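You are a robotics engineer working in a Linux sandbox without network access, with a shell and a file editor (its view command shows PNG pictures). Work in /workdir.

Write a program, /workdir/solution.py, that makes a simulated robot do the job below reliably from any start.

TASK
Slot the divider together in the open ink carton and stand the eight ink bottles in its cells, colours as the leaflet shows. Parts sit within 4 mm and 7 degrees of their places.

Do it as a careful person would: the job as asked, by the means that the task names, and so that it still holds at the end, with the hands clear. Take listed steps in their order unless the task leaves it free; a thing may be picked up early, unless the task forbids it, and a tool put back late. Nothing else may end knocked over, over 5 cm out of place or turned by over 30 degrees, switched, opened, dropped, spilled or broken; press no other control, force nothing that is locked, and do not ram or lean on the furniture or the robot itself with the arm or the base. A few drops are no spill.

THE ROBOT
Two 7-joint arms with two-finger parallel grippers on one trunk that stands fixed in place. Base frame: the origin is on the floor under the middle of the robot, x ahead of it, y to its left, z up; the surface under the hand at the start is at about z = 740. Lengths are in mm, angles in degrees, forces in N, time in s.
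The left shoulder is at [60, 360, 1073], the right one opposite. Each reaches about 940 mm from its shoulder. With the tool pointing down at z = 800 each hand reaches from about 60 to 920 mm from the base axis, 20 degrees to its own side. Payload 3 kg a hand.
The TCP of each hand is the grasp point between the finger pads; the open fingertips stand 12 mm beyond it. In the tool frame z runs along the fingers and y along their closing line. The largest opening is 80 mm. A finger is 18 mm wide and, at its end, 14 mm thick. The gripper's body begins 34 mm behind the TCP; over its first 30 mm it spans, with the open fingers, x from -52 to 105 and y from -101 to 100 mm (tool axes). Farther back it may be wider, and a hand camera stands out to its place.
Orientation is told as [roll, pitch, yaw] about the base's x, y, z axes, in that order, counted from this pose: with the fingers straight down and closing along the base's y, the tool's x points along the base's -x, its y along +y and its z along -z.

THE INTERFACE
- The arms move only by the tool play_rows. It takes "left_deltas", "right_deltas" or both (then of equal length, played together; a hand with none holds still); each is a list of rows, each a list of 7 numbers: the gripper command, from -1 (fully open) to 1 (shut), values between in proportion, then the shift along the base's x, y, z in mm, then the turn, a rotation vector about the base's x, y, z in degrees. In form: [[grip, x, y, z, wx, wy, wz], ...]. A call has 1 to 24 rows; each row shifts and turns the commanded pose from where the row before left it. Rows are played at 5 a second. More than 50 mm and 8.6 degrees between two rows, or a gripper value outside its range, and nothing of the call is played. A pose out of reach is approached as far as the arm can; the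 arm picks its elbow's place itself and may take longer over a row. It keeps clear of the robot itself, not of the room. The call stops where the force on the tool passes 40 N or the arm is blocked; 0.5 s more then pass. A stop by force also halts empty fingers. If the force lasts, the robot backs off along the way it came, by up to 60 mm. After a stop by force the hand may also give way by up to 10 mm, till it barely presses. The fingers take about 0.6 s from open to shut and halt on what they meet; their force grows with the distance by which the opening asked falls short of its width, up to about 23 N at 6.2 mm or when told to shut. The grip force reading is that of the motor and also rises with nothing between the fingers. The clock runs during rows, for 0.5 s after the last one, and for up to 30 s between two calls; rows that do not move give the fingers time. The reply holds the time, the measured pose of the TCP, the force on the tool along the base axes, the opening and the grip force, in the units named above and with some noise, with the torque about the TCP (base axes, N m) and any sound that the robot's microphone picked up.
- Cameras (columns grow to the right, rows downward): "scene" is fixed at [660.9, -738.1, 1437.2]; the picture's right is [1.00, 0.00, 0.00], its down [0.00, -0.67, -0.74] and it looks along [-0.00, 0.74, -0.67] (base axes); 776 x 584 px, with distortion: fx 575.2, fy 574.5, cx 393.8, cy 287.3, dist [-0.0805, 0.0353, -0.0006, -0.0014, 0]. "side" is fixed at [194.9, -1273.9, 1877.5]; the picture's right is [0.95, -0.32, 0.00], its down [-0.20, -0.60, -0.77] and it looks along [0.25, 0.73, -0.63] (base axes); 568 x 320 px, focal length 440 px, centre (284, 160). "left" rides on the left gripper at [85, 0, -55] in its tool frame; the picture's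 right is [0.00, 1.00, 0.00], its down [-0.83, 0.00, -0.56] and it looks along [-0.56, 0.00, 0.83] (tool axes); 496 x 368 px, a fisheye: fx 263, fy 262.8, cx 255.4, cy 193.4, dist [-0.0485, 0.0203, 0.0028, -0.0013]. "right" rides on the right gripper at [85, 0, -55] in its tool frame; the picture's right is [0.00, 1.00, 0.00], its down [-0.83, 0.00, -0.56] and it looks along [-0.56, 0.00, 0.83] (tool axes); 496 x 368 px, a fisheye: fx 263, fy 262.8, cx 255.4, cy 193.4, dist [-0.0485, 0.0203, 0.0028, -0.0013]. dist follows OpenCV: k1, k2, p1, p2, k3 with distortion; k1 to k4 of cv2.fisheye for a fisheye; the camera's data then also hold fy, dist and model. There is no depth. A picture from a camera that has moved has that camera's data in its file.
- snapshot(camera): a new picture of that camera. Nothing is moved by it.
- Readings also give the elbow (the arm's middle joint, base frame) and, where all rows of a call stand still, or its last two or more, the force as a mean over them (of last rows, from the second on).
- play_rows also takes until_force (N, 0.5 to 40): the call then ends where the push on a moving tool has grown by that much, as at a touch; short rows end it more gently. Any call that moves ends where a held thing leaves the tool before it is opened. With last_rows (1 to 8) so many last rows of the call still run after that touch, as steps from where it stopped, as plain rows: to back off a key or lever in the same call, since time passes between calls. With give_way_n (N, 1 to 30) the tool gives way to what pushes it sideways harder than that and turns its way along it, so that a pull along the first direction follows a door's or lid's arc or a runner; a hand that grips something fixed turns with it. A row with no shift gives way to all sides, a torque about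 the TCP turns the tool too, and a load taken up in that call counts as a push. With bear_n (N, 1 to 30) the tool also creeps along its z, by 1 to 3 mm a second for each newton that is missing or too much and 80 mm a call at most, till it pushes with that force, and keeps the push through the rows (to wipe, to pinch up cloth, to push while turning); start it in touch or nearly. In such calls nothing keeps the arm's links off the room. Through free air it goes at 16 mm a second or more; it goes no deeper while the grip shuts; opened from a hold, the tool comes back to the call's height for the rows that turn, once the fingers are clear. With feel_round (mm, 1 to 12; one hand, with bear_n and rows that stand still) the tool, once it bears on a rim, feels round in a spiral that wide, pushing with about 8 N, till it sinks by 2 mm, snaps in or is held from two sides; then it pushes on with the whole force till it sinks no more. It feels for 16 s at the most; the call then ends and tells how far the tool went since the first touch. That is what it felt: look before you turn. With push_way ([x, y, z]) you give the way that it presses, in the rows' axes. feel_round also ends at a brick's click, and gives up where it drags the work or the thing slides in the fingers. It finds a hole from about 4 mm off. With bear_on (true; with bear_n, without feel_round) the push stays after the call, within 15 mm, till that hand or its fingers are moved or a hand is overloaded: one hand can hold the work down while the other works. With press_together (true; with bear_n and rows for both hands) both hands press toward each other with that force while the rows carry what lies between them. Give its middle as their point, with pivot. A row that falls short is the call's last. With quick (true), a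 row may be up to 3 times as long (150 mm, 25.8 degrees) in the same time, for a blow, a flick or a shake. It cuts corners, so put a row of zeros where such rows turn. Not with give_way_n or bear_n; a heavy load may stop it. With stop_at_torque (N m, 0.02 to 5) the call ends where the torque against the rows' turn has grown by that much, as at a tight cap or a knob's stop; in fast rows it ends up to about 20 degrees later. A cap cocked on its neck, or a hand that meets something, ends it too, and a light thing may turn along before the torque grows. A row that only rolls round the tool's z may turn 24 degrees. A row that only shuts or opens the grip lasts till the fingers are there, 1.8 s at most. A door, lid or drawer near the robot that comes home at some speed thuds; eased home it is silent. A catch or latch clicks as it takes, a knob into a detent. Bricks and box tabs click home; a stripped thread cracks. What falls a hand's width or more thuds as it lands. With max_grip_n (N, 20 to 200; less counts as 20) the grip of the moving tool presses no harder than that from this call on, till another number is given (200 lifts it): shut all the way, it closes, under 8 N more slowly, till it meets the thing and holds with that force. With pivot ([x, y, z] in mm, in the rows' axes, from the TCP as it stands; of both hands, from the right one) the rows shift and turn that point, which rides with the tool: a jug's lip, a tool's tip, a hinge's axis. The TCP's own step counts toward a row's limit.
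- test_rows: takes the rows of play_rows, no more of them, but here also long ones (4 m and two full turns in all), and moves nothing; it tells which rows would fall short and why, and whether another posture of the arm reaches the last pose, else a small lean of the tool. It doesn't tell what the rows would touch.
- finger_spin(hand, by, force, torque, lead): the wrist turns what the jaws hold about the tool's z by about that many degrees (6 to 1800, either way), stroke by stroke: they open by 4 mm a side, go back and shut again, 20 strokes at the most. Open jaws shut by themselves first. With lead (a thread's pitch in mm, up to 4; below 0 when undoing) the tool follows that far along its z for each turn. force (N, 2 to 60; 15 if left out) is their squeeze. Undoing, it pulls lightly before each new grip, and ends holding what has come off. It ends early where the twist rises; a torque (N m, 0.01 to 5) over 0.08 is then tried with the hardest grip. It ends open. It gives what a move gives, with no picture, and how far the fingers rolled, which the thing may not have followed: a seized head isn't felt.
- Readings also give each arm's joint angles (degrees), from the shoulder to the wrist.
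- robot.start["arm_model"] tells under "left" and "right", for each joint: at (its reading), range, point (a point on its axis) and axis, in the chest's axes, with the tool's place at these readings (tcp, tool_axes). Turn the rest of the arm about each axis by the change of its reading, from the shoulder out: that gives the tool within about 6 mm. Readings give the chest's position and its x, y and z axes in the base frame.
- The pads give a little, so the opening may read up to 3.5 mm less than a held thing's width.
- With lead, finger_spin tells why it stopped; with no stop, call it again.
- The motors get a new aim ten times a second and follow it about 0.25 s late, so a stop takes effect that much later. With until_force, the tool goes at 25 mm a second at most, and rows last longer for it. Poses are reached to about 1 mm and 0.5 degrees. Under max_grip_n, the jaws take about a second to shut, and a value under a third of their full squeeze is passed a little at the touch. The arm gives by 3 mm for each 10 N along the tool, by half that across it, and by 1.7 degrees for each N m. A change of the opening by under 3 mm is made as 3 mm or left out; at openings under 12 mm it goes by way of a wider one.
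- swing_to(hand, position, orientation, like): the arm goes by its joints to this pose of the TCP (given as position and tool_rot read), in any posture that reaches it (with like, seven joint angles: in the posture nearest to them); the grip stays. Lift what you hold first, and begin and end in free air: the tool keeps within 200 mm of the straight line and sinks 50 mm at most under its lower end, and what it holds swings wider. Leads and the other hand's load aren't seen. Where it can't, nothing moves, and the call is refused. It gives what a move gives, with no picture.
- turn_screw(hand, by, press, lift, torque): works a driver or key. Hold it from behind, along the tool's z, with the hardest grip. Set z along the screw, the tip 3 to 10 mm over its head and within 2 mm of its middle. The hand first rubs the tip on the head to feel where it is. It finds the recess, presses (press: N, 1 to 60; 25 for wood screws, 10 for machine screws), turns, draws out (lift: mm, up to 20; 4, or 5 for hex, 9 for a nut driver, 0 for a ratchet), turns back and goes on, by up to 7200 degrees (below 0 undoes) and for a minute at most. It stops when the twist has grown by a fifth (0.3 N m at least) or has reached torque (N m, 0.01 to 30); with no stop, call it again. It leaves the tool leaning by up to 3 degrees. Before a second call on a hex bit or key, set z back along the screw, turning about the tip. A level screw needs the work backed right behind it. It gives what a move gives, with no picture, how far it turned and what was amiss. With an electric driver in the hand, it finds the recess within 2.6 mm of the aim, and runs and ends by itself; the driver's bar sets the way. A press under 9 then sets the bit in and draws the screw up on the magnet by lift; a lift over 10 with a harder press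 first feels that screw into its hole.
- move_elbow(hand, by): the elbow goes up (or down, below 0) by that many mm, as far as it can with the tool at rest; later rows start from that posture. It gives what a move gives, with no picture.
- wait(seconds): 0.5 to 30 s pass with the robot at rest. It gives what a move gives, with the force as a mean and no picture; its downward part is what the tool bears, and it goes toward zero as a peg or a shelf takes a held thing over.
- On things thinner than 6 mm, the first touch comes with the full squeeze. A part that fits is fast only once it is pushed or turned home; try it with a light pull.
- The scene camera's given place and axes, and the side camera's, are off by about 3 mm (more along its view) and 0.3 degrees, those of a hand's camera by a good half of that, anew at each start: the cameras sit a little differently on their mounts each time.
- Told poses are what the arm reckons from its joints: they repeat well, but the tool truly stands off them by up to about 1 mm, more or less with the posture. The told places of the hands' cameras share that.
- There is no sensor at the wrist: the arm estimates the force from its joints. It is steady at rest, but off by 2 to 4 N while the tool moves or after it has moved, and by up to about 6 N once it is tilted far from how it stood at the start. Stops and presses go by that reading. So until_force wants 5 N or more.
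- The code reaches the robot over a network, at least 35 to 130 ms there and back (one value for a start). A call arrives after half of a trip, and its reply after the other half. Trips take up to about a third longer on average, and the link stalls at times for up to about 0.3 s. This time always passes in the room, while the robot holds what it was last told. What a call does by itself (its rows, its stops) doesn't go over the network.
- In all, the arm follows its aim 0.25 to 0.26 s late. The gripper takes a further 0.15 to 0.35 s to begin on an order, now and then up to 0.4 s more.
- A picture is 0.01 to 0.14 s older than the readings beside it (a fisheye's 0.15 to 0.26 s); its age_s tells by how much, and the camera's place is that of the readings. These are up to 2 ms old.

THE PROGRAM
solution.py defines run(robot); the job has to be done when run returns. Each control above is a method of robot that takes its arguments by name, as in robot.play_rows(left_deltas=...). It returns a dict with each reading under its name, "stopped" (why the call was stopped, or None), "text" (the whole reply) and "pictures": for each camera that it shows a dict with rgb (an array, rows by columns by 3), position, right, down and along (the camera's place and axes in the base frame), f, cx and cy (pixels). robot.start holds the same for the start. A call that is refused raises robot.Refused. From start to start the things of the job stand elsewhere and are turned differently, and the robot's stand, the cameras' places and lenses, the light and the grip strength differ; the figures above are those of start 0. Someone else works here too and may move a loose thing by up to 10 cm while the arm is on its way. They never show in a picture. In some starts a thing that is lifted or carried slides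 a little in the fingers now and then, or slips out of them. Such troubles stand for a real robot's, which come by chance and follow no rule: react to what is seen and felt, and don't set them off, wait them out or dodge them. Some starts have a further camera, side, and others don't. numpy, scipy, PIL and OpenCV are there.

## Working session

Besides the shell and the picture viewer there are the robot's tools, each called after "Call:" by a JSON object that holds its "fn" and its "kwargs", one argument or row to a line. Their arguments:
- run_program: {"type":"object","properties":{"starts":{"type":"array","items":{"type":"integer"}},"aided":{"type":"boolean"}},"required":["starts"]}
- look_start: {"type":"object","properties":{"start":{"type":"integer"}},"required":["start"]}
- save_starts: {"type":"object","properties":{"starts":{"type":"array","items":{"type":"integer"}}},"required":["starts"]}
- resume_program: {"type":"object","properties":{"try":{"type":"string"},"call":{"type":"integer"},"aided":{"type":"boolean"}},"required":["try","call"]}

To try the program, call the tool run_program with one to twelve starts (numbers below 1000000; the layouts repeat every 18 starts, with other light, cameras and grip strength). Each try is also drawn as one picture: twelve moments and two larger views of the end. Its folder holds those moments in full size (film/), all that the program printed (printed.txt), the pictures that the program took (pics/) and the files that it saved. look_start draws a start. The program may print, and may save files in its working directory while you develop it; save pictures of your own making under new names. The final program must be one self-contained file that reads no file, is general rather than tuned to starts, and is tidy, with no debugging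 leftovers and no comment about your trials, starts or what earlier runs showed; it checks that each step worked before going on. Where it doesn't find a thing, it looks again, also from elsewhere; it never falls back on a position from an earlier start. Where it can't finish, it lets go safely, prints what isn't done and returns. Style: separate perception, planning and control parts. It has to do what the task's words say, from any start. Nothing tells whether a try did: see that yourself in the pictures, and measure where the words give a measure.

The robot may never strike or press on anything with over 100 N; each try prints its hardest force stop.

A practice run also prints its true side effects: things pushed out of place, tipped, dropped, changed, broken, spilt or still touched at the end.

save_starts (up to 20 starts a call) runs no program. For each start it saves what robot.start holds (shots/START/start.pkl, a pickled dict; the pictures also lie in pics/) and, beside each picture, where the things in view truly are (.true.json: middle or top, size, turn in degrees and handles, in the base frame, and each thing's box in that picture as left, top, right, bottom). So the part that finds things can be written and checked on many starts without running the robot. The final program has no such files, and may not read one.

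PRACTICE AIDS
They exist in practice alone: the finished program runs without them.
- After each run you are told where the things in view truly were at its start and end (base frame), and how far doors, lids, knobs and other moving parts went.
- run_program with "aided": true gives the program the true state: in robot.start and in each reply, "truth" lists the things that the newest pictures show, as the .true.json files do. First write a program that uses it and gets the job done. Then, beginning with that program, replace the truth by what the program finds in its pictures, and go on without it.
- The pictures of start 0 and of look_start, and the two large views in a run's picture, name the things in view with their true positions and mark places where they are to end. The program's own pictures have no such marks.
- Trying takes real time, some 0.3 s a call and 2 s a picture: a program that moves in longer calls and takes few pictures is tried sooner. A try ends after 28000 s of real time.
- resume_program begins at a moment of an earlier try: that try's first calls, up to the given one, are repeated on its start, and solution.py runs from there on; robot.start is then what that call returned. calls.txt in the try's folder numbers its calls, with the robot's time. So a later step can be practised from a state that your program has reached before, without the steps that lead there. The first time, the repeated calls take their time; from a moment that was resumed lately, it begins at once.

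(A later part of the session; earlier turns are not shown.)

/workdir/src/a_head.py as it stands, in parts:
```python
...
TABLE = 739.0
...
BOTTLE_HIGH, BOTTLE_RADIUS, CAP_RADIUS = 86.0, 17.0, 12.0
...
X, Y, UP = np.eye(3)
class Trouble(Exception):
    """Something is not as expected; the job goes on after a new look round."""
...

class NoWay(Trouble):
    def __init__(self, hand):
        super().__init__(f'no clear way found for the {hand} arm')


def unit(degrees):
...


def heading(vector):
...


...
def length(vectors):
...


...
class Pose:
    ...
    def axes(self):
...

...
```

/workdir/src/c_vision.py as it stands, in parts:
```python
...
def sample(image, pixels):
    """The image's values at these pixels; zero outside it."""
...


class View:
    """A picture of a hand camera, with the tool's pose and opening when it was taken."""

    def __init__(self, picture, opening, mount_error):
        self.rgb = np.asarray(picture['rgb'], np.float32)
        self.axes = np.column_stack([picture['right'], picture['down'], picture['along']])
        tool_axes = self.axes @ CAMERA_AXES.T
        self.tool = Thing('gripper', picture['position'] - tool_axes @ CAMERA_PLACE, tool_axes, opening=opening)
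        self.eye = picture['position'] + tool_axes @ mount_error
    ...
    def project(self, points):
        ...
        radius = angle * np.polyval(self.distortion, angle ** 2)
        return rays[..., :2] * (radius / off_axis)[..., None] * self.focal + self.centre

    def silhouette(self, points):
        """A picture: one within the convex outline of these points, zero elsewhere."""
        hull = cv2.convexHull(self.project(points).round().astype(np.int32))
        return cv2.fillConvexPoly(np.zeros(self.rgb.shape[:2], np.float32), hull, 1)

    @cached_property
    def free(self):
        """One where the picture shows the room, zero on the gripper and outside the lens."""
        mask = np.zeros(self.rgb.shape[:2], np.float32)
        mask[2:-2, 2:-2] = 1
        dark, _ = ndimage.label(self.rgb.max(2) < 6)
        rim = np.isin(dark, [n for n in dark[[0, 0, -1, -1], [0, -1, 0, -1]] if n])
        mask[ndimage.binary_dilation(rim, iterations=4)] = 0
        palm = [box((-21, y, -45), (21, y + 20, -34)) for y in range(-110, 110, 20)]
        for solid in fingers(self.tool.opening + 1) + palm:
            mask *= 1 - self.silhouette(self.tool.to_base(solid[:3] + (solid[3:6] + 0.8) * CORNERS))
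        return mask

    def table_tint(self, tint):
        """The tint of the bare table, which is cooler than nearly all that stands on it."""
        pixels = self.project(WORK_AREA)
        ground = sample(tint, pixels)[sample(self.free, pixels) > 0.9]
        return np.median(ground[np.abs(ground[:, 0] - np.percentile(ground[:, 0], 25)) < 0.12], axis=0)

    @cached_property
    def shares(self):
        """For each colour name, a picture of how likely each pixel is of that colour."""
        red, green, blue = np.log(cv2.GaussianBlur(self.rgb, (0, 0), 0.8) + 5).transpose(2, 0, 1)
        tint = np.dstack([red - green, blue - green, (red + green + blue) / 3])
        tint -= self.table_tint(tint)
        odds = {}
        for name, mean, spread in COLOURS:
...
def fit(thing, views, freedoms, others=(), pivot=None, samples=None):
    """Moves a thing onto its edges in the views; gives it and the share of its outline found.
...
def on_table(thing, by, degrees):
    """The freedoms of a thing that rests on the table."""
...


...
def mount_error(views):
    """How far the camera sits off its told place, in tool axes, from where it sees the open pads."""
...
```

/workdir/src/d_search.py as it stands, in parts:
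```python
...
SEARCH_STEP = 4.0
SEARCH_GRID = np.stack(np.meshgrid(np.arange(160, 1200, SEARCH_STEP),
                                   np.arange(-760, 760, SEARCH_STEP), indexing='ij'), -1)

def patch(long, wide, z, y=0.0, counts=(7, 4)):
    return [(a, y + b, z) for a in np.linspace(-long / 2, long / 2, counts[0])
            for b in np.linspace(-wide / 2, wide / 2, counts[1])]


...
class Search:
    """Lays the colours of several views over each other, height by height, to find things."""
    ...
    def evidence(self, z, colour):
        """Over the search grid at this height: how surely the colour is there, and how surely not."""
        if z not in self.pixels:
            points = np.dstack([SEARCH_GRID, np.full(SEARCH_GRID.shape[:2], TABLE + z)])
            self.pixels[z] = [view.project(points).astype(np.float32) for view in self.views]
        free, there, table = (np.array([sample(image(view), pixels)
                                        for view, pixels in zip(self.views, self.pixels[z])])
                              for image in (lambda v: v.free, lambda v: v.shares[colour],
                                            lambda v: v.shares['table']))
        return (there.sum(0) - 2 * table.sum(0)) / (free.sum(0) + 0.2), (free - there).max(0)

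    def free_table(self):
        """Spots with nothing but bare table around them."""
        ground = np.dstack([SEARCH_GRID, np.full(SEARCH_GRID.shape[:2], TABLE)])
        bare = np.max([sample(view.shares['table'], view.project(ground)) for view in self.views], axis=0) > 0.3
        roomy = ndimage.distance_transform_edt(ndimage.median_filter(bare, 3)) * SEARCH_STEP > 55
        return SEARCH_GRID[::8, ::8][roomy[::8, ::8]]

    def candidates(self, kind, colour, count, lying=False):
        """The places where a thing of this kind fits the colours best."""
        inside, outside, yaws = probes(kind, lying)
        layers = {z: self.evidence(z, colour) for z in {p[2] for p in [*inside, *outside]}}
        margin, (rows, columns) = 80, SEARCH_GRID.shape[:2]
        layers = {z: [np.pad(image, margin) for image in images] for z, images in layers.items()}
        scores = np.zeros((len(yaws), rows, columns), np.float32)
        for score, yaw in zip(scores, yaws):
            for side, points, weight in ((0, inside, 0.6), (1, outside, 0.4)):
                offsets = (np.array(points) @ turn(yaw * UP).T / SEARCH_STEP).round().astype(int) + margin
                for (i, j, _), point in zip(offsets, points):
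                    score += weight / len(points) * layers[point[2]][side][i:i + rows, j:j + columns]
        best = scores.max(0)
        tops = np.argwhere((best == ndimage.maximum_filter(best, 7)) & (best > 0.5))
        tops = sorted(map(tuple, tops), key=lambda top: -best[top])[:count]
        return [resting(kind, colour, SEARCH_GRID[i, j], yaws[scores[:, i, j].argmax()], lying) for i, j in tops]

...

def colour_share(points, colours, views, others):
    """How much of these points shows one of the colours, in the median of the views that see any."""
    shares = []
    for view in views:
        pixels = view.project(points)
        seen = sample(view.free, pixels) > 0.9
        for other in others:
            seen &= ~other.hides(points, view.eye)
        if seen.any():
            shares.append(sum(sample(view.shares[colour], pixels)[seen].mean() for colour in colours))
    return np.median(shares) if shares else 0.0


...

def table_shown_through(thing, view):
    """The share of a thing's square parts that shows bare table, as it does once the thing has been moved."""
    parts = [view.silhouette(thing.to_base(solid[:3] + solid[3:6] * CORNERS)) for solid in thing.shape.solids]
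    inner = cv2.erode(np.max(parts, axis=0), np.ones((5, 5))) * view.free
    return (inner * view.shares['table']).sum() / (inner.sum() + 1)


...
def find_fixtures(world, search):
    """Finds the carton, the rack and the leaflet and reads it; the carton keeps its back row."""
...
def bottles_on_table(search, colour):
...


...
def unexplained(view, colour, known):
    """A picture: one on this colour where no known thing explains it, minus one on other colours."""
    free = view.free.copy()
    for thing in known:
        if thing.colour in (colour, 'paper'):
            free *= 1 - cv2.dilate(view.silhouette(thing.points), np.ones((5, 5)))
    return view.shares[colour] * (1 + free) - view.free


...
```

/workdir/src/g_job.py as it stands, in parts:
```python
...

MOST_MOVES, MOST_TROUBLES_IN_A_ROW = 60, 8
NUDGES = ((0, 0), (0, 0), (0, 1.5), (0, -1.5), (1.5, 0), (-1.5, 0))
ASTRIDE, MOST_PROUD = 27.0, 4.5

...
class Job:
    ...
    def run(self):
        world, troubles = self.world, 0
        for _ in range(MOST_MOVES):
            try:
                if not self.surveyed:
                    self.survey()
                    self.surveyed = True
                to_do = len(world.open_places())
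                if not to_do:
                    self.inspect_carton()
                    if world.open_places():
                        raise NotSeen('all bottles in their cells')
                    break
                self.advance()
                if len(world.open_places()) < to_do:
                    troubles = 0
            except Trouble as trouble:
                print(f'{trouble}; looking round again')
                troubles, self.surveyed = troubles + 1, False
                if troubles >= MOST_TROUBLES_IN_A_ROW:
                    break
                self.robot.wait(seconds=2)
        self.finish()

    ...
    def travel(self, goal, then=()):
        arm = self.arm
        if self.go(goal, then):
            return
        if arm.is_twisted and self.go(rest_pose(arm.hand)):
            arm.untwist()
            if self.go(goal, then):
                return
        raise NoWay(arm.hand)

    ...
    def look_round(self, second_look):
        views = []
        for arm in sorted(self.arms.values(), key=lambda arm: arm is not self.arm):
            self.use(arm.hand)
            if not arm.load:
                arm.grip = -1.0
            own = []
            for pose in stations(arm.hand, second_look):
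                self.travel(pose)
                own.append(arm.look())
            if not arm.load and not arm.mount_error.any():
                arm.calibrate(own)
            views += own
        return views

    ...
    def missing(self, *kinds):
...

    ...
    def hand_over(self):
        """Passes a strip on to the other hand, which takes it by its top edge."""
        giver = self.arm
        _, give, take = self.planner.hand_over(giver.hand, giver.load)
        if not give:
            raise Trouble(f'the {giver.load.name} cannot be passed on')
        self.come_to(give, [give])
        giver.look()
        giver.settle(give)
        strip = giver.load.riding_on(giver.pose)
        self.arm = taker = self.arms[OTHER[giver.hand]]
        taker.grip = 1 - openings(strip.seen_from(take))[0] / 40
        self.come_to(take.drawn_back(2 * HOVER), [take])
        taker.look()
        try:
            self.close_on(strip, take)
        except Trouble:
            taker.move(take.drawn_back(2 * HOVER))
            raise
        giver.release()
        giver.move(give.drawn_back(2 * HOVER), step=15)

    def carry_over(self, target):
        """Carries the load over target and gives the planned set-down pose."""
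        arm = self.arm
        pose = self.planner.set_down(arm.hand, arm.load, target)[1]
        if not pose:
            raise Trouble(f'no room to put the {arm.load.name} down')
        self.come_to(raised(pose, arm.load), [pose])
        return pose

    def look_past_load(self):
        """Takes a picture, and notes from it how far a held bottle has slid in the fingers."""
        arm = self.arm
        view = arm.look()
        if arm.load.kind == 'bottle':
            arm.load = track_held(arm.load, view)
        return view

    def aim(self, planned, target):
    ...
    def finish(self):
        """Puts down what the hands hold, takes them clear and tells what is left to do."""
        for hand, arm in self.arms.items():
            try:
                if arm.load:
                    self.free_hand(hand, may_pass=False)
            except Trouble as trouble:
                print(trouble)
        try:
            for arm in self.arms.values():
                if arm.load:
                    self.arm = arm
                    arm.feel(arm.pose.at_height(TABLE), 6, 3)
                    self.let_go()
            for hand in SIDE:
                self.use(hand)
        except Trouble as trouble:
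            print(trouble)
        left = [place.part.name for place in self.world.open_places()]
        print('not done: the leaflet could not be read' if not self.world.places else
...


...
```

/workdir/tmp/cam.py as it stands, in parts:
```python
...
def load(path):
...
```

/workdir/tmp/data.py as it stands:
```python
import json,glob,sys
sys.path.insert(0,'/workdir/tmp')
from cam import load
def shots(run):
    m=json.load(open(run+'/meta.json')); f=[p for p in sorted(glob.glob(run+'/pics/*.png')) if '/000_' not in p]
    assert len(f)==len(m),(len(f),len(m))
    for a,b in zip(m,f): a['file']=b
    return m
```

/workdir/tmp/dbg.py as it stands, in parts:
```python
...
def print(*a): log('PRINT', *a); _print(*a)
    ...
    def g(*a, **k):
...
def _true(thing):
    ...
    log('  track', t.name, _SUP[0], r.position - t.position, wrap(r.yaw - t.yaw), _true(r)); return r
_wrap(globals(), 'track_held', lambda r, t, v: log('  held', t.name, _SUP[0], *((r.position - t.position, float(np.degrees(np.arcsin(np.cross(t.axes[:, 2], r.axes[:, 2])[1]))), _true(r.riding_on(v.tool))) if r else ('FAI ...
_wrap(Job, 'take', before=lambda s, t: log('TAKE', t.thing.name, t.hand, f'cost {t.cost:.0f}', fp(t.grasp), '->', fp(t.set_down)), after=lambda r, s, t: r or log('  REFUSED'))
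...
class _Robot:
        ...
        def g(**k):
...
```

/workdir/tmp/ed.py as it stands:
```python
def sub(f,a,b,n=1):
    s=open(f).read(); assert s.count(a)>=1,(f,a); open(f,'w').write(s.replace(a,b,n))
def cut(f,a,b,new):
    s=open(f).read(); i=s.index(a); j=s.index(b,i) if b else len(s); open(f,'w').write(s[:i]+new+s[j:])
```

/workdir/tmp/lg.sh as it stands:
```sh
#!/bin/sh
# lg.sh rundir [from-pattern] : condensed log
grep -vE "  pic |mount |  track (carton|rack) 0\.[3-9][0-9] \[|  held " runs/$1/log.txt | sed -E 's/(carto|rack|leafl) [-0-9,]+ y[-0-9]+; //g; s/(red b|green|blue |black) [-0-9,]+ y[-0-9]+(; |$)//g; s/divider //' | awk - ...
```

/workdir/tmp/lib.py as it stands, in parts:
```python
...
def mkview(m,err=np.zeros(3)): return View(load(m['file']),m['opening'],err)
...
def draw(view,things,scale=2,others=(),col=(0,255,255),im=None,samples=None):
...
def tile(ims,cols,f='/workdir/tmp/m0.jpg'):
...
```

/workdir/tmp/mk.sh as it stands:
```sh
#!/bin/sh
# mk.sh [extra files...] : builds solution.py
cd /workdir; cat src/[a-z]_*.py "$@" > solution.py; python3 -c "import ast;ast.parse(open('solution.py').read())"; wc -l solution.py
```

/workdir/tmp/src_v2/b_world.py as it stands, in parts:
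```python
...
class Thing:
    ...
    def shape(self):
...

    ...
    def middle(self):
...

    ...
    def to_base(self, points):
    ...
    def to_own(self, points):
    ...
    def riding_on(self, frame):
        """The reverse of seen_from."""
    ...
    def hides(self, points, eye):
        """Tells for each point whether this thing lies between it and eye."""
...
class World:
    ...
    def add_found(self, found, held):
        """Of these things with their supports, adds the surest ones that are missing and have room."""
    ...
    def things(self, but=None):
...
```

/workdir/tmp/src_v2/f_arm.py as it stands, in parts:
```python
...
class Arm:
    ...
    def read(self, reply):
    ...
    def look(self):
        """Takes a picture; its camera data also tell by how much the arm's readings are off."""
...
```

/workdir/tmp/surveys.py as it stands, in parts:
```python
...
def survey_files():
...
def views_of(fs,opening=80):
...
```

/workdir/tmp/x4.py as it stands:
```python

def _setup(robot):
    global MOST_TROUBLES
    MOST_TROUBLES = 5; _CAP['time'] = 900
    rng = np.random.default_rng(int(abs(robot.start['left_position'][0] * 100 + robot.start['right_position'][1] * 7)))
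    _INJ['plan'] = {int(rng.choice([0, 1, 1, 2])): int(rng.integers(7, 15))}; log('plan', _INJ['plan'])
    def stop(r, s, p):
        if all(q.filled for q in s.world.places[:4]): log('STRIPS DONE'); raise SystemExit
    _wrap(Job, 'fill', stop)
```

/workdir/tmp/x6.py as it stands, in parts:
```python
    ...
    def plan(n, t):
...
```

View /workdir/tmp/m0.jpg

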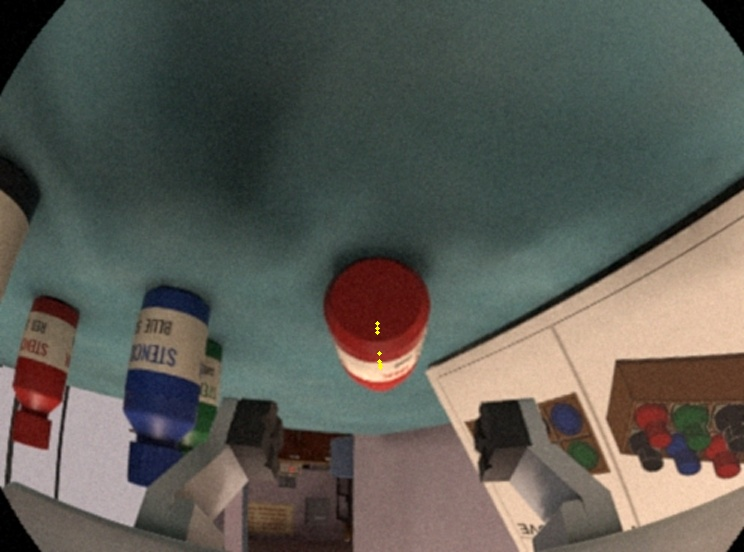

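```bash
cd /workdir && PYTHONPATH=tmp python3 - <<'E'
from ed import *
cut('src/d_search.py','def colour_share','def table_shown_through','''def colour_share(bottle, radius, heights, colours, views, others):
    """How much of a bottle's near side shows one of the colours, in the median of the views that see it."""
    shares = []
    for view in views:
        points = bottle.to_base(0.8 * radius * unit(heading(bottle.to_own(view.eye))) + np.outer(heights, UP))
        pixels = view.project(points)
        seen = sample(view.free, pixels) > 0.9
        for other in others:
            seen &= ~other.hides(points, view.eye)
        if seen.any():
            shares.append(sum(sample(view.shares[colour], pixels)[seen].mean() for colour in colours))
    return np.median(shares) if shares else 0.0


def shows_its_colours(bottle, views, others):
    """Tells whether a bottle's cap has its ink's colour and, unless it stands, its label is white."""
    ink = ('black', 'paper') if bottle.colour == 'black' else (bottle.colour,)
    cap = colour_share(bottle, CAP_RADIUS, (58, 72, 78, 84), ink, views, others)
    label = colour_share(bottle, BOTTLE_RADIUS, (20, 25, 30), ('paper',), views, others)
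    return cap > 0.55 and (bottle.upright or label > 0.3)


''')
E
cd tmp; cat > ev42.py <<'E'
from lib import *
runs=sorted(glob.glob('/workdir/runs/023_*')+glob.glob('/workdir/runs/033_*')+glob.glob('/workdir/runs/012_*'))[int(sys.argv[1])::2]
N=Counter(); sup=[]; caps=[]
for d in runs:
    m=shots(d); err={h:mount_error([mkview(x) for x in m[:6] if x['cam']==h]) for h in('left','right')}; i=0; k=0
    while i+6<=len(m):
        if not all(x['tag']=='look_round' for x in m[i:i+6]): i+=1; continue
        S=m[i:i+6]; i+=6
        tr=list({(t['name'],tuple(t['centre'])):t for x in S for t in x['truth']}.values())
        B=[t for t in tr if 'bottle' in t['name'] and t['centre'][2]<785]
        lying=any(t['tilt']>45 for t in B); k+=1
        if k>1 and not lying or len(B)>8 or any(x['opening']<70 for x in S): continue
        V=[mkview(x,err[x['cam']]) for x in S]; s=Search(V); w=World()
        try: find_fixtures(w,s)
        except NotSeen as e: print(d[-12:],i,e); continue
        need=Counter(t['name'].split()[0] for t in B)
        for p in w.places:
            if p.part.kind=='bottle':
                p.filled=need[p.part.colour]<=0; need[p.part.colour]-=1
        for kind,col in list(w.missing([])):
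            if kind=='bottle':
                f=bottles_on_table(s,col); w.add_found(f,[]); sup+=[p for t,p in f if t in w.loose]
        for t in B:
            ok=[b for b in w.loose if b.colour in t['name'] and length(b.middle-t['centre'])<5 and b.upright==(t['tilt']<10)]
            N['lying' if t['tilt']>45 else 'up',bool(ok)]+=1
            if not ok: print(d[-12:],i,'MISSED',t['name'][:5],t['centre'],t['tilt'],[(b.middle.round(),b.upright) for b in w.loose if b.colour in t['name']],flush=True)
print(N,np.percentile(sup,[0,5,50]))
E
(OMP_NUM_THREADS=1 python3 ev42.py 0 > o0.txt 2>&1 &); OMP_NUM_THREADS=1 python3 ev42.py 1 > o1.txt 2>&1; sleep 45; cat o0.txt o1.txt
```

```text
Counter({('up', True): 163, ('lying', True): 16}) [0.51 0.54 0.64]
s/023_start7 69 MISSED black [351.0, -268.0, 783.0] 0 [(array([607.,  42., 782.]), np.True_)]
Counter({('up', True): 174, ('lying', True): 21, ('up', False): 1}) [0.51 0.57 0.65]
```

```bash
cd /workdir && python3 - <<'E'
s=open('tmp/dbg.py').read()
s=s.replace("_true(r.riding_on(v.tool))) if r else ('FAIL',)","_true(r.riding_on(v.tool))) if r is not t else ('FAIL',)")
open('tmp/dbg.py','w').write(s)
E
tmp/mk.sh tmp/dbg.py tmp/x4.py
```

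```text
2044 solution.py
```

Call:
{"fn": "run_program", "kwargs": {
  "starts": [37,40,43,47,48,51],
  "aided": true
}}

```text
start 37: the program ran to its end; ended at 429 s after 318 calls; force stops 0; side effects: none; picture: runs/034_start37/film.png
truly, at the start (base frame, mm): open ink carton middle [473.0, -111.0, 767.0], turned 48.0 degrees; long divider strip middle [763.0, 183.0, 772.0], turned -51.0 degrees; short divider strip middle [646.0, 89.0, 772.0], turned -51.0 degrees; short divider strip middle [685.0, 120.0, 772.0], turned -51.0 degrees; short divider strip middle [724.0, 152.0, 772.0], turned -51.0 degrees; black stencil ink bottle middle [769.0, -101.0, 783.0], turned -67.0 degrees; black stencil ink bottle middle [689.0, -394.0, 783.0], turned -158.0 degrees; blue stencil ink bottle middle [638.0, -245.0, 783.0], turned -8.0 degrees; blue stencil ink bottle middle [745.0, -183.0, 783.0], turned 90.0 degrees; red stencil ink bottle middle [650.0, -31.0, 783.0], turned -136.0 degrees; red stencil ink bottle middle [625.0, -105.0, 783.0], turned -161.0 degrees; green stencil ink bottle middle [622.0, -398.0, 783.0], turned -37.0 degrees; green stencil ink bottle middle [671.0, -177.0, 783.0], turned 25.0 degrees; strip rack middle [705.0, 136.0, 751.0], turned -51.0 degrees
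truly, at the end (base frame, mm): open ink carton middle [474.0, -112.0, 767.0], turned 48.0 degrees; long divider strip middle [474.0, -112.0, 768.0], turned -132.0 degrees; short divider strip middle [447.0, -142.0, 768.0], turned 138.0 degrees; short divider strip middle [474.0, -112.0, 768.0], turned -42.0 degrees; short divider strip middle [501.0, -82.0, 768.0], turned -42.0 degrees; black stencil ink bottle middle [769.0, -101.0, 783.0], turned -67.0 degrees; black stencil ink bottle middle [689.0, -394.0, 783.0], turned -158.0 degrees; blue stencil ink bottle middle [638.0, -245.0, 783.0], turned -8.0 degrees; blue stencil ink bottle middle [745.0, -183.0, 783.0], turned 90.0 degrees; red stencil ink bottle middle [650.0, -31.0, 783.0], turned -136.0 degrees; red stencil ink bottle middle [625.0, -105.0, 783.0], turned -161.0 degrees; green stencil ink bottle middle [622.0, -398.0, 783.0], turned -37.0 degrees; green stencil ink bottle middle [671.0, -177.0, 783.0], turned 25.0 degrees; strip rack middle [705.0, 136.0, 751.0], turned -51.0 degrees
the short strip slipped out of the left hand; looking round again
harness time cap

start 40: the program ran to its end; ended at 431 s after 303 calls; force stops 0; side effects: none; picture: runs/034_start40/film.png
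truly, at the start (base frame, mm): open ink carton middle [719.0, 61.0, 767.0], turned 86.0 degrees; long divider strip middle [599.0, 218.0, 772.0], turned -93.0 degrees; short divider strip middle [450.0, 225.0, 772.0], turned -93.0 degrees; short divider strip middle [499.0, 222.0, 772.0], turned -93.0 degrees; short divider strip middle [549.0, 220.0, 772.0], turned -93.0 degrees; black stencil ink bottle middle [478.0, -72.0, 783.0], turned 38.0 degrees; black stencil ink bottle middle [625.0, -147.0, 783.0], turned -1.0 degrees; blue stencil ink bottle middle [593.0, -270.0, 783.0], turned -79.0 degrees; blue stencil ink bottle middle [802.0, -373.0, 783.0], turned 150.0 degrees; red stencil ink bottle middle [627.0, -44.0, 783.0], turned 3.0 degrees; red stencil ink bottle middle [708.0, -292.0, 783.0], turned -34.0 degrees; green stencil ink bottle middle [538.0, -516.0, 783.0], turned 111.0 degrees; green stencil ink bottle middle [422.0, -255.0, 783.0], turned -80.0 degrees; strip rack middle [524.0, 221.0, 751.0], turned -93.0 degrees; ink pack leaflet middle [908.0, -3.0, 873.0], turned -90.0 degrees
truly, at the end (base frame, mm): open ink carton middle [719.0, 63.0, 767.0], turned 87.0 degrees; long divider strip middle [719.0, 64.0, 768.0], turned -93.0 degrees; short divider strip middle [717.0, 24.0, 768.0], turned 177.0 degrees; short divider strip middle [719.0, 63.0, 768.0], turned -3.0 degrees; short divider strip middle [721.0, 103.0, 768.0], turned -1.0 degrees; black stencil ink bottle middle [478.0, -72.0, 783.0], turned 38.0 degrees; black stencil ink bottle middle [625.0, -147.0, 783.0], turned -1.0 degrees; blue stencil ink bottle middle [593.0, -270.0, 783.0], turned -79.0 degrees; blue stencil ink bottle middle [802.0, -373.0, 783.0],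 turned 150.0 degrees; red stencil ink bottle middle [627.0, -44.0, 783.0], turned 3.0 degrees; red stencil ink bottle middle [708.0, -292.0, 783.0], turned -34.0 degrees; green stencil ink bottle middle [538.0, -516.0, 783.0], turned 111.0 degrees; green stencil ink bottle middle [422.0, -255.0, 783.0], turned -80.0 degrees; ink pack leaflet middle [908.0, -3.0, 873.0], turned -90.0 degrees; strip rack middle [523.0, 221.0, 751.0], turned -93.0 degrees
the short strip slipped out of the left hand; looking round again
harness time cap

start 43: the program ran to its end; ended at 422 s after 289 calls; force stops 0; side effects: none; picture: runs/034_start43/film.png
truly, at the start (base frame, mm): open ink carton middle [437.0, -46.0, 767.0], turned -92.0 degrees; long divider strip middle [713.0, 259.0, 772.0], turned -94.0 degrees; short divider strip middle [564.0, 269.0, 772.0], turned -94.0 degrees; short divider strip middle [614.0, 266.0, 772.0], turned -94.0 degrees; short divider strip middle [663.0, 262.0, 772.0], turned -94.0 degrees; black stencil ink bottle middle [351.0, -268.0, 783.0], turned -119.0 degrees; black stencil ink bottle middle [608.0, 43.0, 783.0], turned -135.0 degrees; blue stencil ink bottle middle [665.0, -123.0, 783.0], turned -152.0 degrees; blue stencil ink bottle middle [669.0, -202.0, 783.0], turned -142.0 degrees; red stencil ink bottle middle [683.0, -280.0, 783.0], turned -156.0 degrees; red stencil ink bottle middle [810.0, -331.0, 783.0], turned -133.0 degrees; green stencil ink bottle middle [612.0, -472.0, 783.0], turned -48.0 degrees; green stencil ink bottle middle [647.0, 137.0, 783.0], turned 84.0 degrees; strip rack middle [638.0, 264.0, 751.0], turned -94.0 degrees; ink pack leaflet middle [872.0, 83.0, 873.0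], turned -85.0 degrees
truly, at the end (base frame, mm): open ink carton middle [438.0, -45.0, 767.0], turned -92.0 degrees; long divider strip middle [438.0, -45.0, 768.0], turned -93.0 degrees; short divider strip middle [437.0, -45.0, 768.0], turned 177.0 degrees; short divider strip middle [439.0, -5.0, 768.0], turned -3.0 degrees; short divider strip middle [436.0, -85.0, 768.0], turned -2.0 degrees; black stencil ink bottle middle [351.0, -268.0, 783.0], turned -119.0 degrees; black stencil ink bottle middle [608.0, 43.0, 783.0], turned -135.0 degrees; blue stencil ink bottle middle [665.0, -123.0, 783.0], turned -152.0 degrees; blue stencil ink bottle middle [669.0, -202.0, 783.0], turned -142.0 degrees; red stencil ink bottle middle [683.0, -280.0, 783.0], turned -156.0 degrees; red stencil ink bottle middle [810.0, -331.0, 783.0], turned -133.0 degrees; green stencil ink bottle middle [612.0, -472.0, 783.0], turned -48.0 degrees; green stencil ink bottle middle [647.0, 137.0, 783.0], turned 84.0 degrees; strip rack middle [639.0, 264.0, 751.0], turned -94.0 degrees; ink pack leaflet middle [872.0, 83.0, 873.0], turned -85.0 degrees
the short strip slipped out of the left hand; looking round again
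harness time cap

start 47: the program ran to its end; ended at 522 s after 385 calls; force stops 0; side effects: none; picture: runs/034_start47/film.png
truly, at the start (base frame, mm): open ink carton middle [696.0, 29.0, 767.0], turned 92.0 degrees; long divider strip middle [822.0, 247.0, 772.0], turned -83.0 degrees; short divider strip middle [673.0, 228.0, 772.0], turned -83.0 degrees; short divider strip middle [723.0, 234.0, 772.0], turned -83.0 degrees; short divider strip middle [773.0, 240.0, 772.0], turned -83.0 degrees; black stencil ink bottle middle [800.0, -246.0, 783.0], turned 38.0 degrees; black stencil ink bottle middle [807.0, -61.0, 783.0], turned 53.0 degrees; blue stencil ink bottle middle [675.0, -329.0, 783.0], turned -160.0 degrees; blue stencil ink bottle middle [846.0, 0.0, 783.0], turned 110.0 degrees; red stencil ink bottle middle [796.0, -162.0, 783.0], turned -74.0 degrees; red stencil ink bottle middle [765.0, -386.0, 783.0], turned -148.0 degrees; green stencil ink bottle middle [883.0, -437.0, 783.0], turned -79.0 degrees; green stencil ink bottle middle [621.0, -446.0, 783.0], turned 20.0 degrees; strip rack middle [748.0, 237.0, 751.0], turned -83.0 degrees
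truly, at the end (base frame, mm): open ink carton middle [698.0, 27.0, 767.0], turned 92.0 degrees; long divider strip middle [698.0, 27.0, 768.0], turned -88.0 degrees; short divider strip middle [698.0, 27.0, 768.0], turned 2.0 degrees; short divider strip middle [699.0, -13.0, 768.0], turned 2.0 degrees; short divider strip middle [697.0, 67.0, 768.0], turned 2.0 degrees; black stencil ink bottle middle [800.0, -246.0, 783.0], turned 38.0 degrees; black stencil ink bottle middle [807.0, -61.0, 783.0], turned 53.0 degrees; blue stencil ink bottle middle [675.0, -329.0, 783.0], turned -160.0 degrees; blue stencil ink bottle middle [846.0, 0.0, 783.0], turned 110.0 degrees; red stencil ink bottle middle [796.0, -162.0, 783.0], turned -74.0 degrees; red stencil ink bottle middle [765.0, -386.0, 783.0], turned -148.0 degrees; green stencil ink bottle middle [883.0, -437.0, 783.0], turned -79.0 degrees; green stencil ink bottle middle [621.0, -446.0, 783.0], turned 20.0 degrees; strip rack middle [745.0, 237.0, 751.0], turned -83.0 degrees; ink pack leaflet middle [1058.0, -28.0, 873.0], turned -92.0 degrees
the short strip slipped out of the left hand; looking round again
harness time cap

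start 48: the program ran to its end; ended at 296 s after 234 calls; force stops 0; side effects: none; picture: runs/034_start48/film.png
truly, at the start (base frame, mm): open ink carton middle [772.0, 161.0, 767.0], turned 153.0 degrees; long divider strip middle [853.0, 410.0, 772.0], turned -73.0 degrees; short divider strip middle [709.0, 366.0, 772.0], turned -73.0 degrees; short divider strip middle [757.0, 380.0, 772.0], turned -73.0 degrees; short divider strip middle [805.0, 395.0, 772.0], turned -73.0 degrees; black stencil ink bottle middle [820.0, -334.0, 783.0], turned -54.0 degrees; black stencil ink bottle middle [777.0, -49.0, 783.0], turned 170.0 degrees; blue stencil ink bottle middle [687.0, -99.0, 783.0], turned -142.0 degrees; blue stencil ink bottle middle [526.0, -189.0, 783.0], turned 80.0 degrees; red stencil ink bottle middle [660.0, 13.0, 783.0], turned -106.0 degrees; red stencil ink bottle middle [626.0, -267.0, 783.0], turned 150.0 degrees; green stencil ink bottle middle [774.0, -114.0, 783.0], turned -70.0 degrees; green stencil ink bottle middle [549.0, -90.0, 783.0], turned -87.0 degrees; strip rack middle [781.0, 388.0, 751.0], turned -73.0 degrees
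truly, at the end (base frame, mm): open ink carton middle [771.0, 163.0, 767.0], turned 153.0 degrees; long divider strip middle [770.0, 163.0, 768.0], turned -27.0 degrees; short divider strip middle [770.0, 163.0, 768.0], turned 62.0 degrees; short divider strip middle [569.0, 185.0, 741.0], turned 83.0 degrees; short divider strip middle [804.0, 395.0, 772.0], turned -73.0 degrees; black stencil ink bottle middle [820.0, -334.0, 783.0], turned -54.0 degrees; black stencil ink bottle middle [777.0, -49.0, 783.0], turned 170.0 degrees; blue stencil ink bottle middle [687.0, -99.0, 783.0], turned -142.0 degrees; blue stencil ink bottle middle [526.0, -189.0, 783.0], turned 80.0 degrees; red stencil ink bottle middle [660.0, 13.0, 783.0], turned -106.0 degrees; red stencil ink bottle middle [626.0, -267.0, 783.0], turned 150.0 degrees; green stencil ink bottle middle [774.0, -114.0, 783.0], turned -70.0 degrees; green stencil ink bottle middle [549.0, -90.0, 783.0], turned -87.0 degrees
the short strip slipped out of the left hand; looking round again
no room to put the short strip down; looking round again
cannot see the leaflet; looking round again
the short strip slipped out of the left hand; looking round again
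not done: short strip, short strip, green bottle, red bottle, blue bottle, black bottle, blue bottle, black bottle, green bottle, red bottle

start 51: the program ran to its end; ended at 628 s after 456 calls; force stops 0; side effects: none; picture: runs/034_start51/film.png
truly, at the start (base frame, mm): open ink carton middle [647.0, -49.0, 767.0], turned -85.0 degrees; long divider strip middle [777.0, 212.0, 772.0], turned -125.0 degrees; short divider strip middle [654.0, 297.0, 772.0], turned -125.0 degrees; short divider strip middle [695.0, 269.0, 772.0], turned -125.0 degrees; short divider strip middle [736.0, 240.0, 772.0], turned -125.0 degrees; black stencil ink bottle middle [557.0, 51.0, 783.0], turned 49.0 degrees; black stencil ink bottle middle [656.0, -223.0, 783.0], turned 143.0 degrees; blue stencil ink bottle middle [779.0, -326.0, 783.0], turned -32.0 degrees; blue stencil ink bottle middle [780.0, -391.0, 783.0], turned -78.0 degrees; red stencil ink bottle middle [571.0, -350.0, 783.0], turned -20.0 degrees; red stencil ink bottle middle [739.0, -200.0, 783.0], turned -59.0 degrees; green stencil ink bottle middle [455.0, -54.0, 783.0], turned 133.0 degrees; green stencil ink bottle middle [799.0, -85.0, 783.0], turned 86.0 degrees; strip rack middle [715.0, 254.0, 751.0], turned -125.0 degrees
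truly, at the end (base frame, mm): open ink carton middle [646.0, -47.0, 767.0], turned -85.0 degrees; long divider strip middle [646.0, -47.0, 768.0], turned 95.0 degrees; short divider strip middle [650.0, -87.0, 768.0], turned 5.0 degrees; short divider strip middle [646.0, -48.0, 768.0], turned -174.0 degrees; short divider strip middle [642.0, -7.0, 768.0], turned -175.0 degrees; black stencil ink bottle middle [557.0, 51.0, 783.0], turned 49.0 degrees; black stencil ink bottle middle [656.0, -223.0, 783.0], turned 143.0 degrees; blue stencil ink bottle middle [779.0, -326.0, 783.0], turned -32.0 degrees; blue stencil ink bottle middle [780.0, -391.0, 783.0], turned -78.0 degrees; red stencil ink bottle middle [571.0, -350.0, 783.0], turned -20.0 degrees; red stencil ink bottle middle [739.0, -200.0, 783.0], turned -59.0 degrees; green stencil ink bottle middle [455.0, -54.0, 783.0], turned 133.0 degrees; green stencil ink bottle middle [799.0, -85.0, 783.0], turned 86.0 degrees; strip rack middle [715.0, 255.0, 751.0], turned -125.0 degrees; ink pack leaflet middle [975.0, 59.0, 873.0], turned -89.0 degrees
the short strip slipped out of the left hand; looking round again
the short strip slipped out of the left hand; looking round again
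harness time cap
```

```bash
cd /workdir; tmp/lg.sh 034_start48 "STOP" 260 | tail -32; echo; tmp/lg.sh 034_start51 "STOP" 200 | grep -E "TAKE|PRINT|aside|STOP|HAND|REFUSED|FALLEN|untw" | cut -c1-170
```

```text
 136.1   STOP INJECTED: the held thing left the tool since grasp 5.00 [-8.6, -73.6, 97.0]
 136.1 PRINT the short strip slipped out of the left hand; looking round again
 141.3   TRUTH long  [770, 163, 768] y-27 t0; short [770, 163, 768] y62 t1; short [736, 335, 761] y-73 t62; short [804, 395, 772] y-73 t0
 218.6 SURVEY missing [] short 805,396 y107 err [1.4, 1.0, -1.0] tilt 0; short 736,336 y-73 FALLEN z760 t62 err [0.3, 0.8, -1.4] tilt 62
 218.6 TAKE short strip left cost 86 [735, 335, 778] y-163 p30 r-0 -> [839, 406, 781] y17 p-32 r-0
 222.8   track short strip 0.77 [1.0, 0.4, 0.0] -0.25 err [1.3, 1.3, -1.4] tilt 62
 232.8   grasped 75.30
 232.8   aside [853, 411, 747] y107 p0 r0 True
 232.8 PRINT no room to put the short strip down; looking round again
 243.7   TRUTH long  [770, 163, 768] y-27 t0; short [770, 163, 768] y62 t1; short [483, 229, 1069] y90 t41; short [804, 395, 772] y-73 t0
 281.0 PRINT cannot see the leaflet; looking round again
 289.5   TRUTH long  [770, 163, 768] y-27 t0; short [770, 163, 768] y62 t1; short [483, 229, 1070] y90 t41; short [804, 395, 772] y-73 t0
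 293.2   STOP stopped in row 5 (left hand): the held thing left the tool; the commanded pose is now the measured one since grasp 60.40 [-187.2, -66.7, 308.2]
 293.2 PRINT the short strip slipped out of the left hand; looking round again
 295.9 PRINT not done: short strip, short strip, green bottle, red bottle, blue bottle, black bottle, blue bottle, black bottle, green bottle, red bottle
 295.9 END real 308.73 cpu 20.17

 145.2   STOP INJECTED: the held thing left the tool since grasp 5.00 [-2.5, -195.5, 96.3]
 145.2 PRINT the short strip slipped out of the left hand; looking round again
 250.4 SURVEY missing [] short 735,242 y55 err [-0.8, 0.9, -1.0] tilt 0; short 670,168 y14 FALLEN z742 t89 err [-0.4, 1.4, 1.3] tilt 90; short 694,271 y55 err [-0.1, 1.8,
 250.4 TAKE short strip right cost 47 [642, 162, 757] y14 p-15 r-1 -> [502, -21, 969] y167 p-14 r-46
 279.4   aside None None
 279.4 HAND OVER
 315.3   aside [776, 213, 747] y55 p0 r0 True
 382.3   untwisted left
 425.9 TAKE short strip left cost 2 [694, 271, 793] y55 p0 r0 -> [646, -46, 805] y5 p-0 r-0
 481.2 TAKE short strip left cost 2 [735, 243, 792] y55 p0 r0 -> [643, -9, 805] y5 p0 r0
 522.9 TAKE short strip left cost 2 [776, 214, 792] y55 p0 r0 -> [649, -86, 804] y5 p0 r0
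 533.9   STOP stopped in row 5 (left hand): the held thing left the tool; the commanded pose is now the measured one since grasp 1.60 [0.2, -1.6, 94.0]
 533.9 PRINT the short strip slipped out of the left hand; looking round again
 577.6 TAKE short strip left cost 2 [779, 218, 792] y55 p0 r0 -> [650, -87, 804] y6 p0 r0
 627.6 PRINT harness time cap
```

```bash
cd /workdir/tmp && cat > ev43.py <<'E'
from lib import *
m=shots('/workdir/runs/034_start48'); err={h:mount_error([mkview(x) for x in m[:6] if x['cam']==h]) for h in('left','right')}
idx=[i for i,x in enumerate(m) if x['tag']=='look_round']; print(idx)
for S in (idx[:6],idx[6:12],idx[18:24],idx[18:30]):
    V=[mkview(m[i],err[m[i]['cam']]) for i in S]; s=Search(V)
    C=s.candidates('leaflet','paper',4); print([(g.position.round(),g.yaw,round(float(fit(g,V,on_table(g,12,8))[1]),2)) for g in C])
tile([draw(v,C[:1],.62) for v in V],4)
E
python3 ev43.py
```

```text
[0, 1, 2, 3, 4, 5, 20, 21, 22, 23, 24, 25, 31, 32, 33, 34, 35, 36, 41, 42, 43, 44, 45, 46, 47, 48, 49, 50, 51, 52, 53, 54]
[(array([948., 140., 739.]), -86.0, 0.75), (array([984., 160., 739.]), -102.0, 0.75), (array([228., -28., 739.]), -89.99999999999999, 0.22), (array([236.,  -8., 739.]), -89.99999999999999, 0.23)]
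[(array([948., 140., 739.]), -86.0, 0.76), (array([984., 160., 739.]), -102.0, 0.76), (array([232.,  -4., 739.]), -89.99999999999999, 0.24), (array([228., -28., 739.]), -89.99999999999999, 0.23)]
[(array([236.,  -8., 739.]), -89.99999999999999, 0.26), (array([228., -28., 739.]), -89.99999999999999, 0.23), (array([228.,  20., 739.]), -89.99999999999999, 0.23), (array([228.,  36., 739.]), -89.99999999999999, 0.23)]
[(array([ 188., -116.,  739.]), -89.99999999999999, 0.29), (array([ 188., -140.,  739.]), -89.99999999999999, 0.29), (array([ 188., -232.,  739.]), -89.99999999999999, 0.29), (array([188.,  80., 739.]), -89.99999999999999, 0.28)]
```

View /workdir/tmp/m0.jpg

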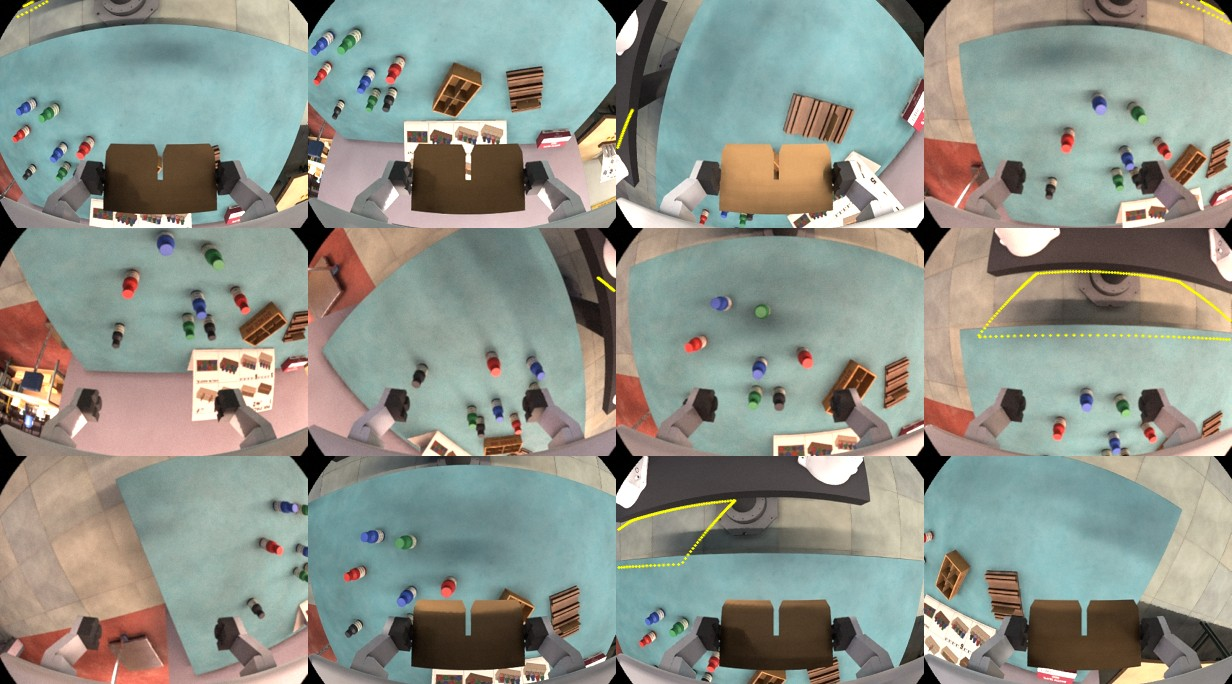

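```bash
cd /workdir && PYTHONPATH=tmp python3 - <<'E'
from ed import *
cut('src/d_search.py','    def free_table(self):','    def candidates(','''    @cached_property
    def bare(self):
        """Over the search grid: where any view shows bare table."""
        shares = [sample(view.shares['table'], view.project(grid_at(0))) for view in self.views]
        return ndimage.median_filter(np.max(shares, axis=0) > 0.3, 3)

    @cached_property
    def table_top(self):
        """Over the search grid: one on the table, bare or not, and zero beyond its edges."""
        patches, _ = ndimage.label(self.bare)
        largest = np.argwhere(patches == np.bincount(patches[self.bare], minlength=1).argmax())
        return filled_hull(patches.shape, largest[:, ::-1])

    def free_table(self):
        """Spots with nothing but bare table around them."""
        roomy = ndimage.distance_transform_edt(self.bare) * SEARCH_STEP > 55
        return SEARCH_GRID[::8, ::8][roomy[::8, ::8]]

''')
sub('src/d_search.py','''            points = np.dstack([SEARCH_GRID, np.full(SEARCH_GRID.shape[:2], TABLE + z)])
            self.pixels[z] = [view.project(points).astype(np.float32) for view in self.views]''','''            self.pixels[z] = [view.project(grid_at(z)).astype(np.float32) for view in self.views]''')
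sub('src/d_search.py','''        points = np.dstack([SEARCH_GRID, np.full(SEARCH_GRID.shape[:2], TABLE + z)])
        pixels = [view.project(points) for view in views]''','''        pixels = [view.project(grid_at(z)) for view in views]''')
sub('src/d_search.py','''def patch(long''','''def grid_at(height):
    return np.dstack([SEARCH_GRID, np.full(SEARCH_GRID.shape[:2], TABLE + height)])


def patch(long''')
sub('src/d_search.py',"best = scores.max(0)\n","best = scores.max(0) * self.table_top\n")
sub('src/c_vision.py','''        """A picture: one within the convex outline of these points, zero elsewhere."""
        hull = cv2.convexHull(self.project(points).round().astype(np.int32))
        return cv2.fillConvexPoly(np.zeros(self.rgb.shape[:2], np.float32), hull, 1)
''','''        return filled_hull(self.rgb.shape[:2], self.project(points))

    def free_of(self, things):
        """Like free, but also zero on these things."""
        free = self.free
        for thing in things:
            free = free * (1 - cv2.dilate(self.silhouette(thing.points), np.ones((5, 5))))
        return free
''')
sub('src/c_vision.py','''class View:''','''def filled_hull(shape, pixels):
    """A picture: one within the convex outline of these pixels, zero elsewhere."""
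    return cv2.fillConvexPoly(np.zeros(shape, np.float32), cv2.convexHull(pixels.round().astype(np.int32)), 1)


class View:''')
sub('src/d_search.py','''    free = view.free.copy()
    for thing in known:
        if thing.colour in (colour, 'paper'):
            free *= 1 - cv2.dilate(view.silhouette(thing.points), np.ones((5, 5)))
''','''    free = view.free_of(thing for thing in known if thing.colour in (colour, 'paper'))
''')
sub('src/g_job.py','''                own.append(arm.look())
''','''                view = arm.look()
                if arm.load:
                    view.free = view.free_of([arm.load.riding_on(view.tool)])
                own.append(view)
''')
sub('src/a_head.py','''class NoWay(Trouble):
    def __init__(self, hand):''','''class NoWay(Trouble):
    """A planned move cannot be made; the job goes on with another plan."""

    def __init__(self, hand):''')
sub('src/g_job.py','''                print(f'{trouble}; looking round again')
                troubles, self.surveyed = troubles + 1, False
                if troubles >= MOST_TROUBLES_IN_A_ROW:
                    break
                self.robot.wait(seconds=2)
''','''                print(trouble)
                troubles += 1
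                if troubles >= MOST_TROUBLES_IN_A_ROW:
                    break
                if not isinstance(trouble, NoWay):
                    self.surveyed = False
                    self.robot.wait(seconds=SETTLING_TIME)
''')
sub('src/g_job.py',"MOST_MOVES, MOST_TROUBLES_IN_A_ROW = 60, 8\n","MOST_MOVES, MOST_TROUBLES_IN_A_ROW = 60, 8\nSETTLING_TIME = 2.0\n")
sub('src/g_job.py',"raise Trouble(f'no room to put the {arm.load.name} down')","raise NoWay(arm.hand)")
sub('src/g_job.py',"raise Trouble(f'the {giver.load.name} cannot be passed on')","raise NoWay(giver.hand)")
E
cd tmp; python3 - <<'E'
s=open('ev43.py').read()
s=s.replace("; s=Search(V)","""
    for v,i in zip(V,S):
        if 70<m[i]['opening']<78: v.free=v.free_of([Thing('short',v.tool.to_base((-24,0,12)),v.tool.axes@np.array([[0,0,1.],[1,0,0],[0,1,0]]))])
    s=Search(V); g=SEARCH_GRID[s.table_top>0]; print(g.min(0),g.max(0))""")
open('ev43.py','w').write(s)
E
python3 ev43.py; cat > ev44.py <<'E'
from surveys import *
out=[]
for n,fs in list(survey_files().items())[int(sys.argv[1])::2]:
    V,err=views_of(fs[:6]); s=Search(V); g=SEARCH_GRID[s.table_top>0]; row=[n]
    for kind,col in(('carton','brown'),('rack','brown'),('leaflet','paper')):
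        C=s.candidates(kind,col,4); F=[fit(q,V,on_table(q,12 if kind=='leaflet' else 8,8)) for q in C]; k=int(np.argmax([f[1] for f in F]))
        far=[f[1] for f in F if length(f[0].position-F[k][0].position)>4]
        row.append((k,F[k][1],max(far,default=0)))
    out.append((*row,g.min(0)[0],g.max(0)[0]))
for j,kind in enumerate(('carton','rack','leaflet')):
    A=np.array([r[j+1] for r in out]); print(kind,'ranks',np.bincount(A[:,0].astype(int)),'support',np.sort(A[:,1])[:4],'rival',np.sort(A[:,2])[-4:],'least lead',np.sort(A[:,1]-A[:,2])[:3],out[int((A[:,1]-A[:,2]).argmin())][0])
print('table x',np.percentile([r[4] for r in out],[0,100]),np.percentile([r[5] for r in out],[0,100]))
E
(OMP_NUM_THREADS=1 python3 ev44.py 0 > o0.txt 2>&1 &); OMP_NUM_THREADS=1 python3 ev44.py 1 > o1.txt 2>&1; sleep 15; cat o0.txt o1.txt
```

```text
[0, 1, 2, 3, 4, 5, 20, 21, 22, 23, 24, 25, 31, 32, 33, 34, 35, 36, 41, 42, 43, 44, 45, 46, 47, 48, 49, 50, 51, 52, 53, 54]
[ 332. -608.] [1184.  756.]
[(array([948., 140., 739.]), -86.0, 0.75), (array([984., 160., 739.]), -102.0, 0.75), (array([984., 268., 739.]), -138.0, 0.16), (array([992., 244., 739.]), -106.0, 0.38)]
[ 332. -612.] [1184.  756.]
[(array([948., 140., 739.]), -86.0, 0.76), (array([984., 160., 739.]), -102.0, 0.76), (array([992., 128., 739.]), -70.0, 0.75), (array([984., 268., 739.]), -138.0, 0.18)]
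[ 332. -612.] [1184.  756.]
[(array([948., 136., 739.]), -86.0, 0.55), (array([932., 204., 739.]), -89.99999999999999, 0.3), (array([1012.,  540.,  739.]), -89.99999999999999, 0.27), (array([980.,  48., 739.]), -74.0, 0.33)]
[ 332. -612.] [1184.  756.]
[(array([964., 136., 739.]), -82.0, 0.57), (array([936., 192., 739.]), -86.0, 0.35), (array([976., 172., 739.]), -74.0, 0.48), (array([1000.,  176.,  739.]), -106.0, 0.27)]
carton ranks [24] support [0.56 0.58 0.58 0.62] rival [0.36 0.37 0.4  0.46] least lead [0.22 0.24 0.26] 50
rack ranks [24] support [0.45 0.47 0.47 0.47] rival [0.25 0.26 0.27 0.31] least lead [0.23 0.24 0.25] 263
leaflet ranks [21  3] support [0.57 0.58 0.58 0.6 ] rival [0.51 0.53 0.54 0.59] least lead [0.04 0.1  0.17] 17
table x [172. 336.] [1032. 1196.]
carton ranks [23] support [0.58 0.61 0.62 0.63] rival [0.35 0.38 0.44 0.45] least lead [0.26 0.26 0.29] 0
rack ranks [23] support [0.46 0.48 0.48 0.48] rival [0.25 0.29 0.31 0.42] least lead [0.16 0.25 0.25] 43
leaflet ranks [20  2  1] support [0.55 0.56 0.57 0.6 ] rival [0.48 0.48 0.53 0.54] least lead [0.12 0.14 0.17] 13
table x [176. 336.] [1032. 1196.]
```

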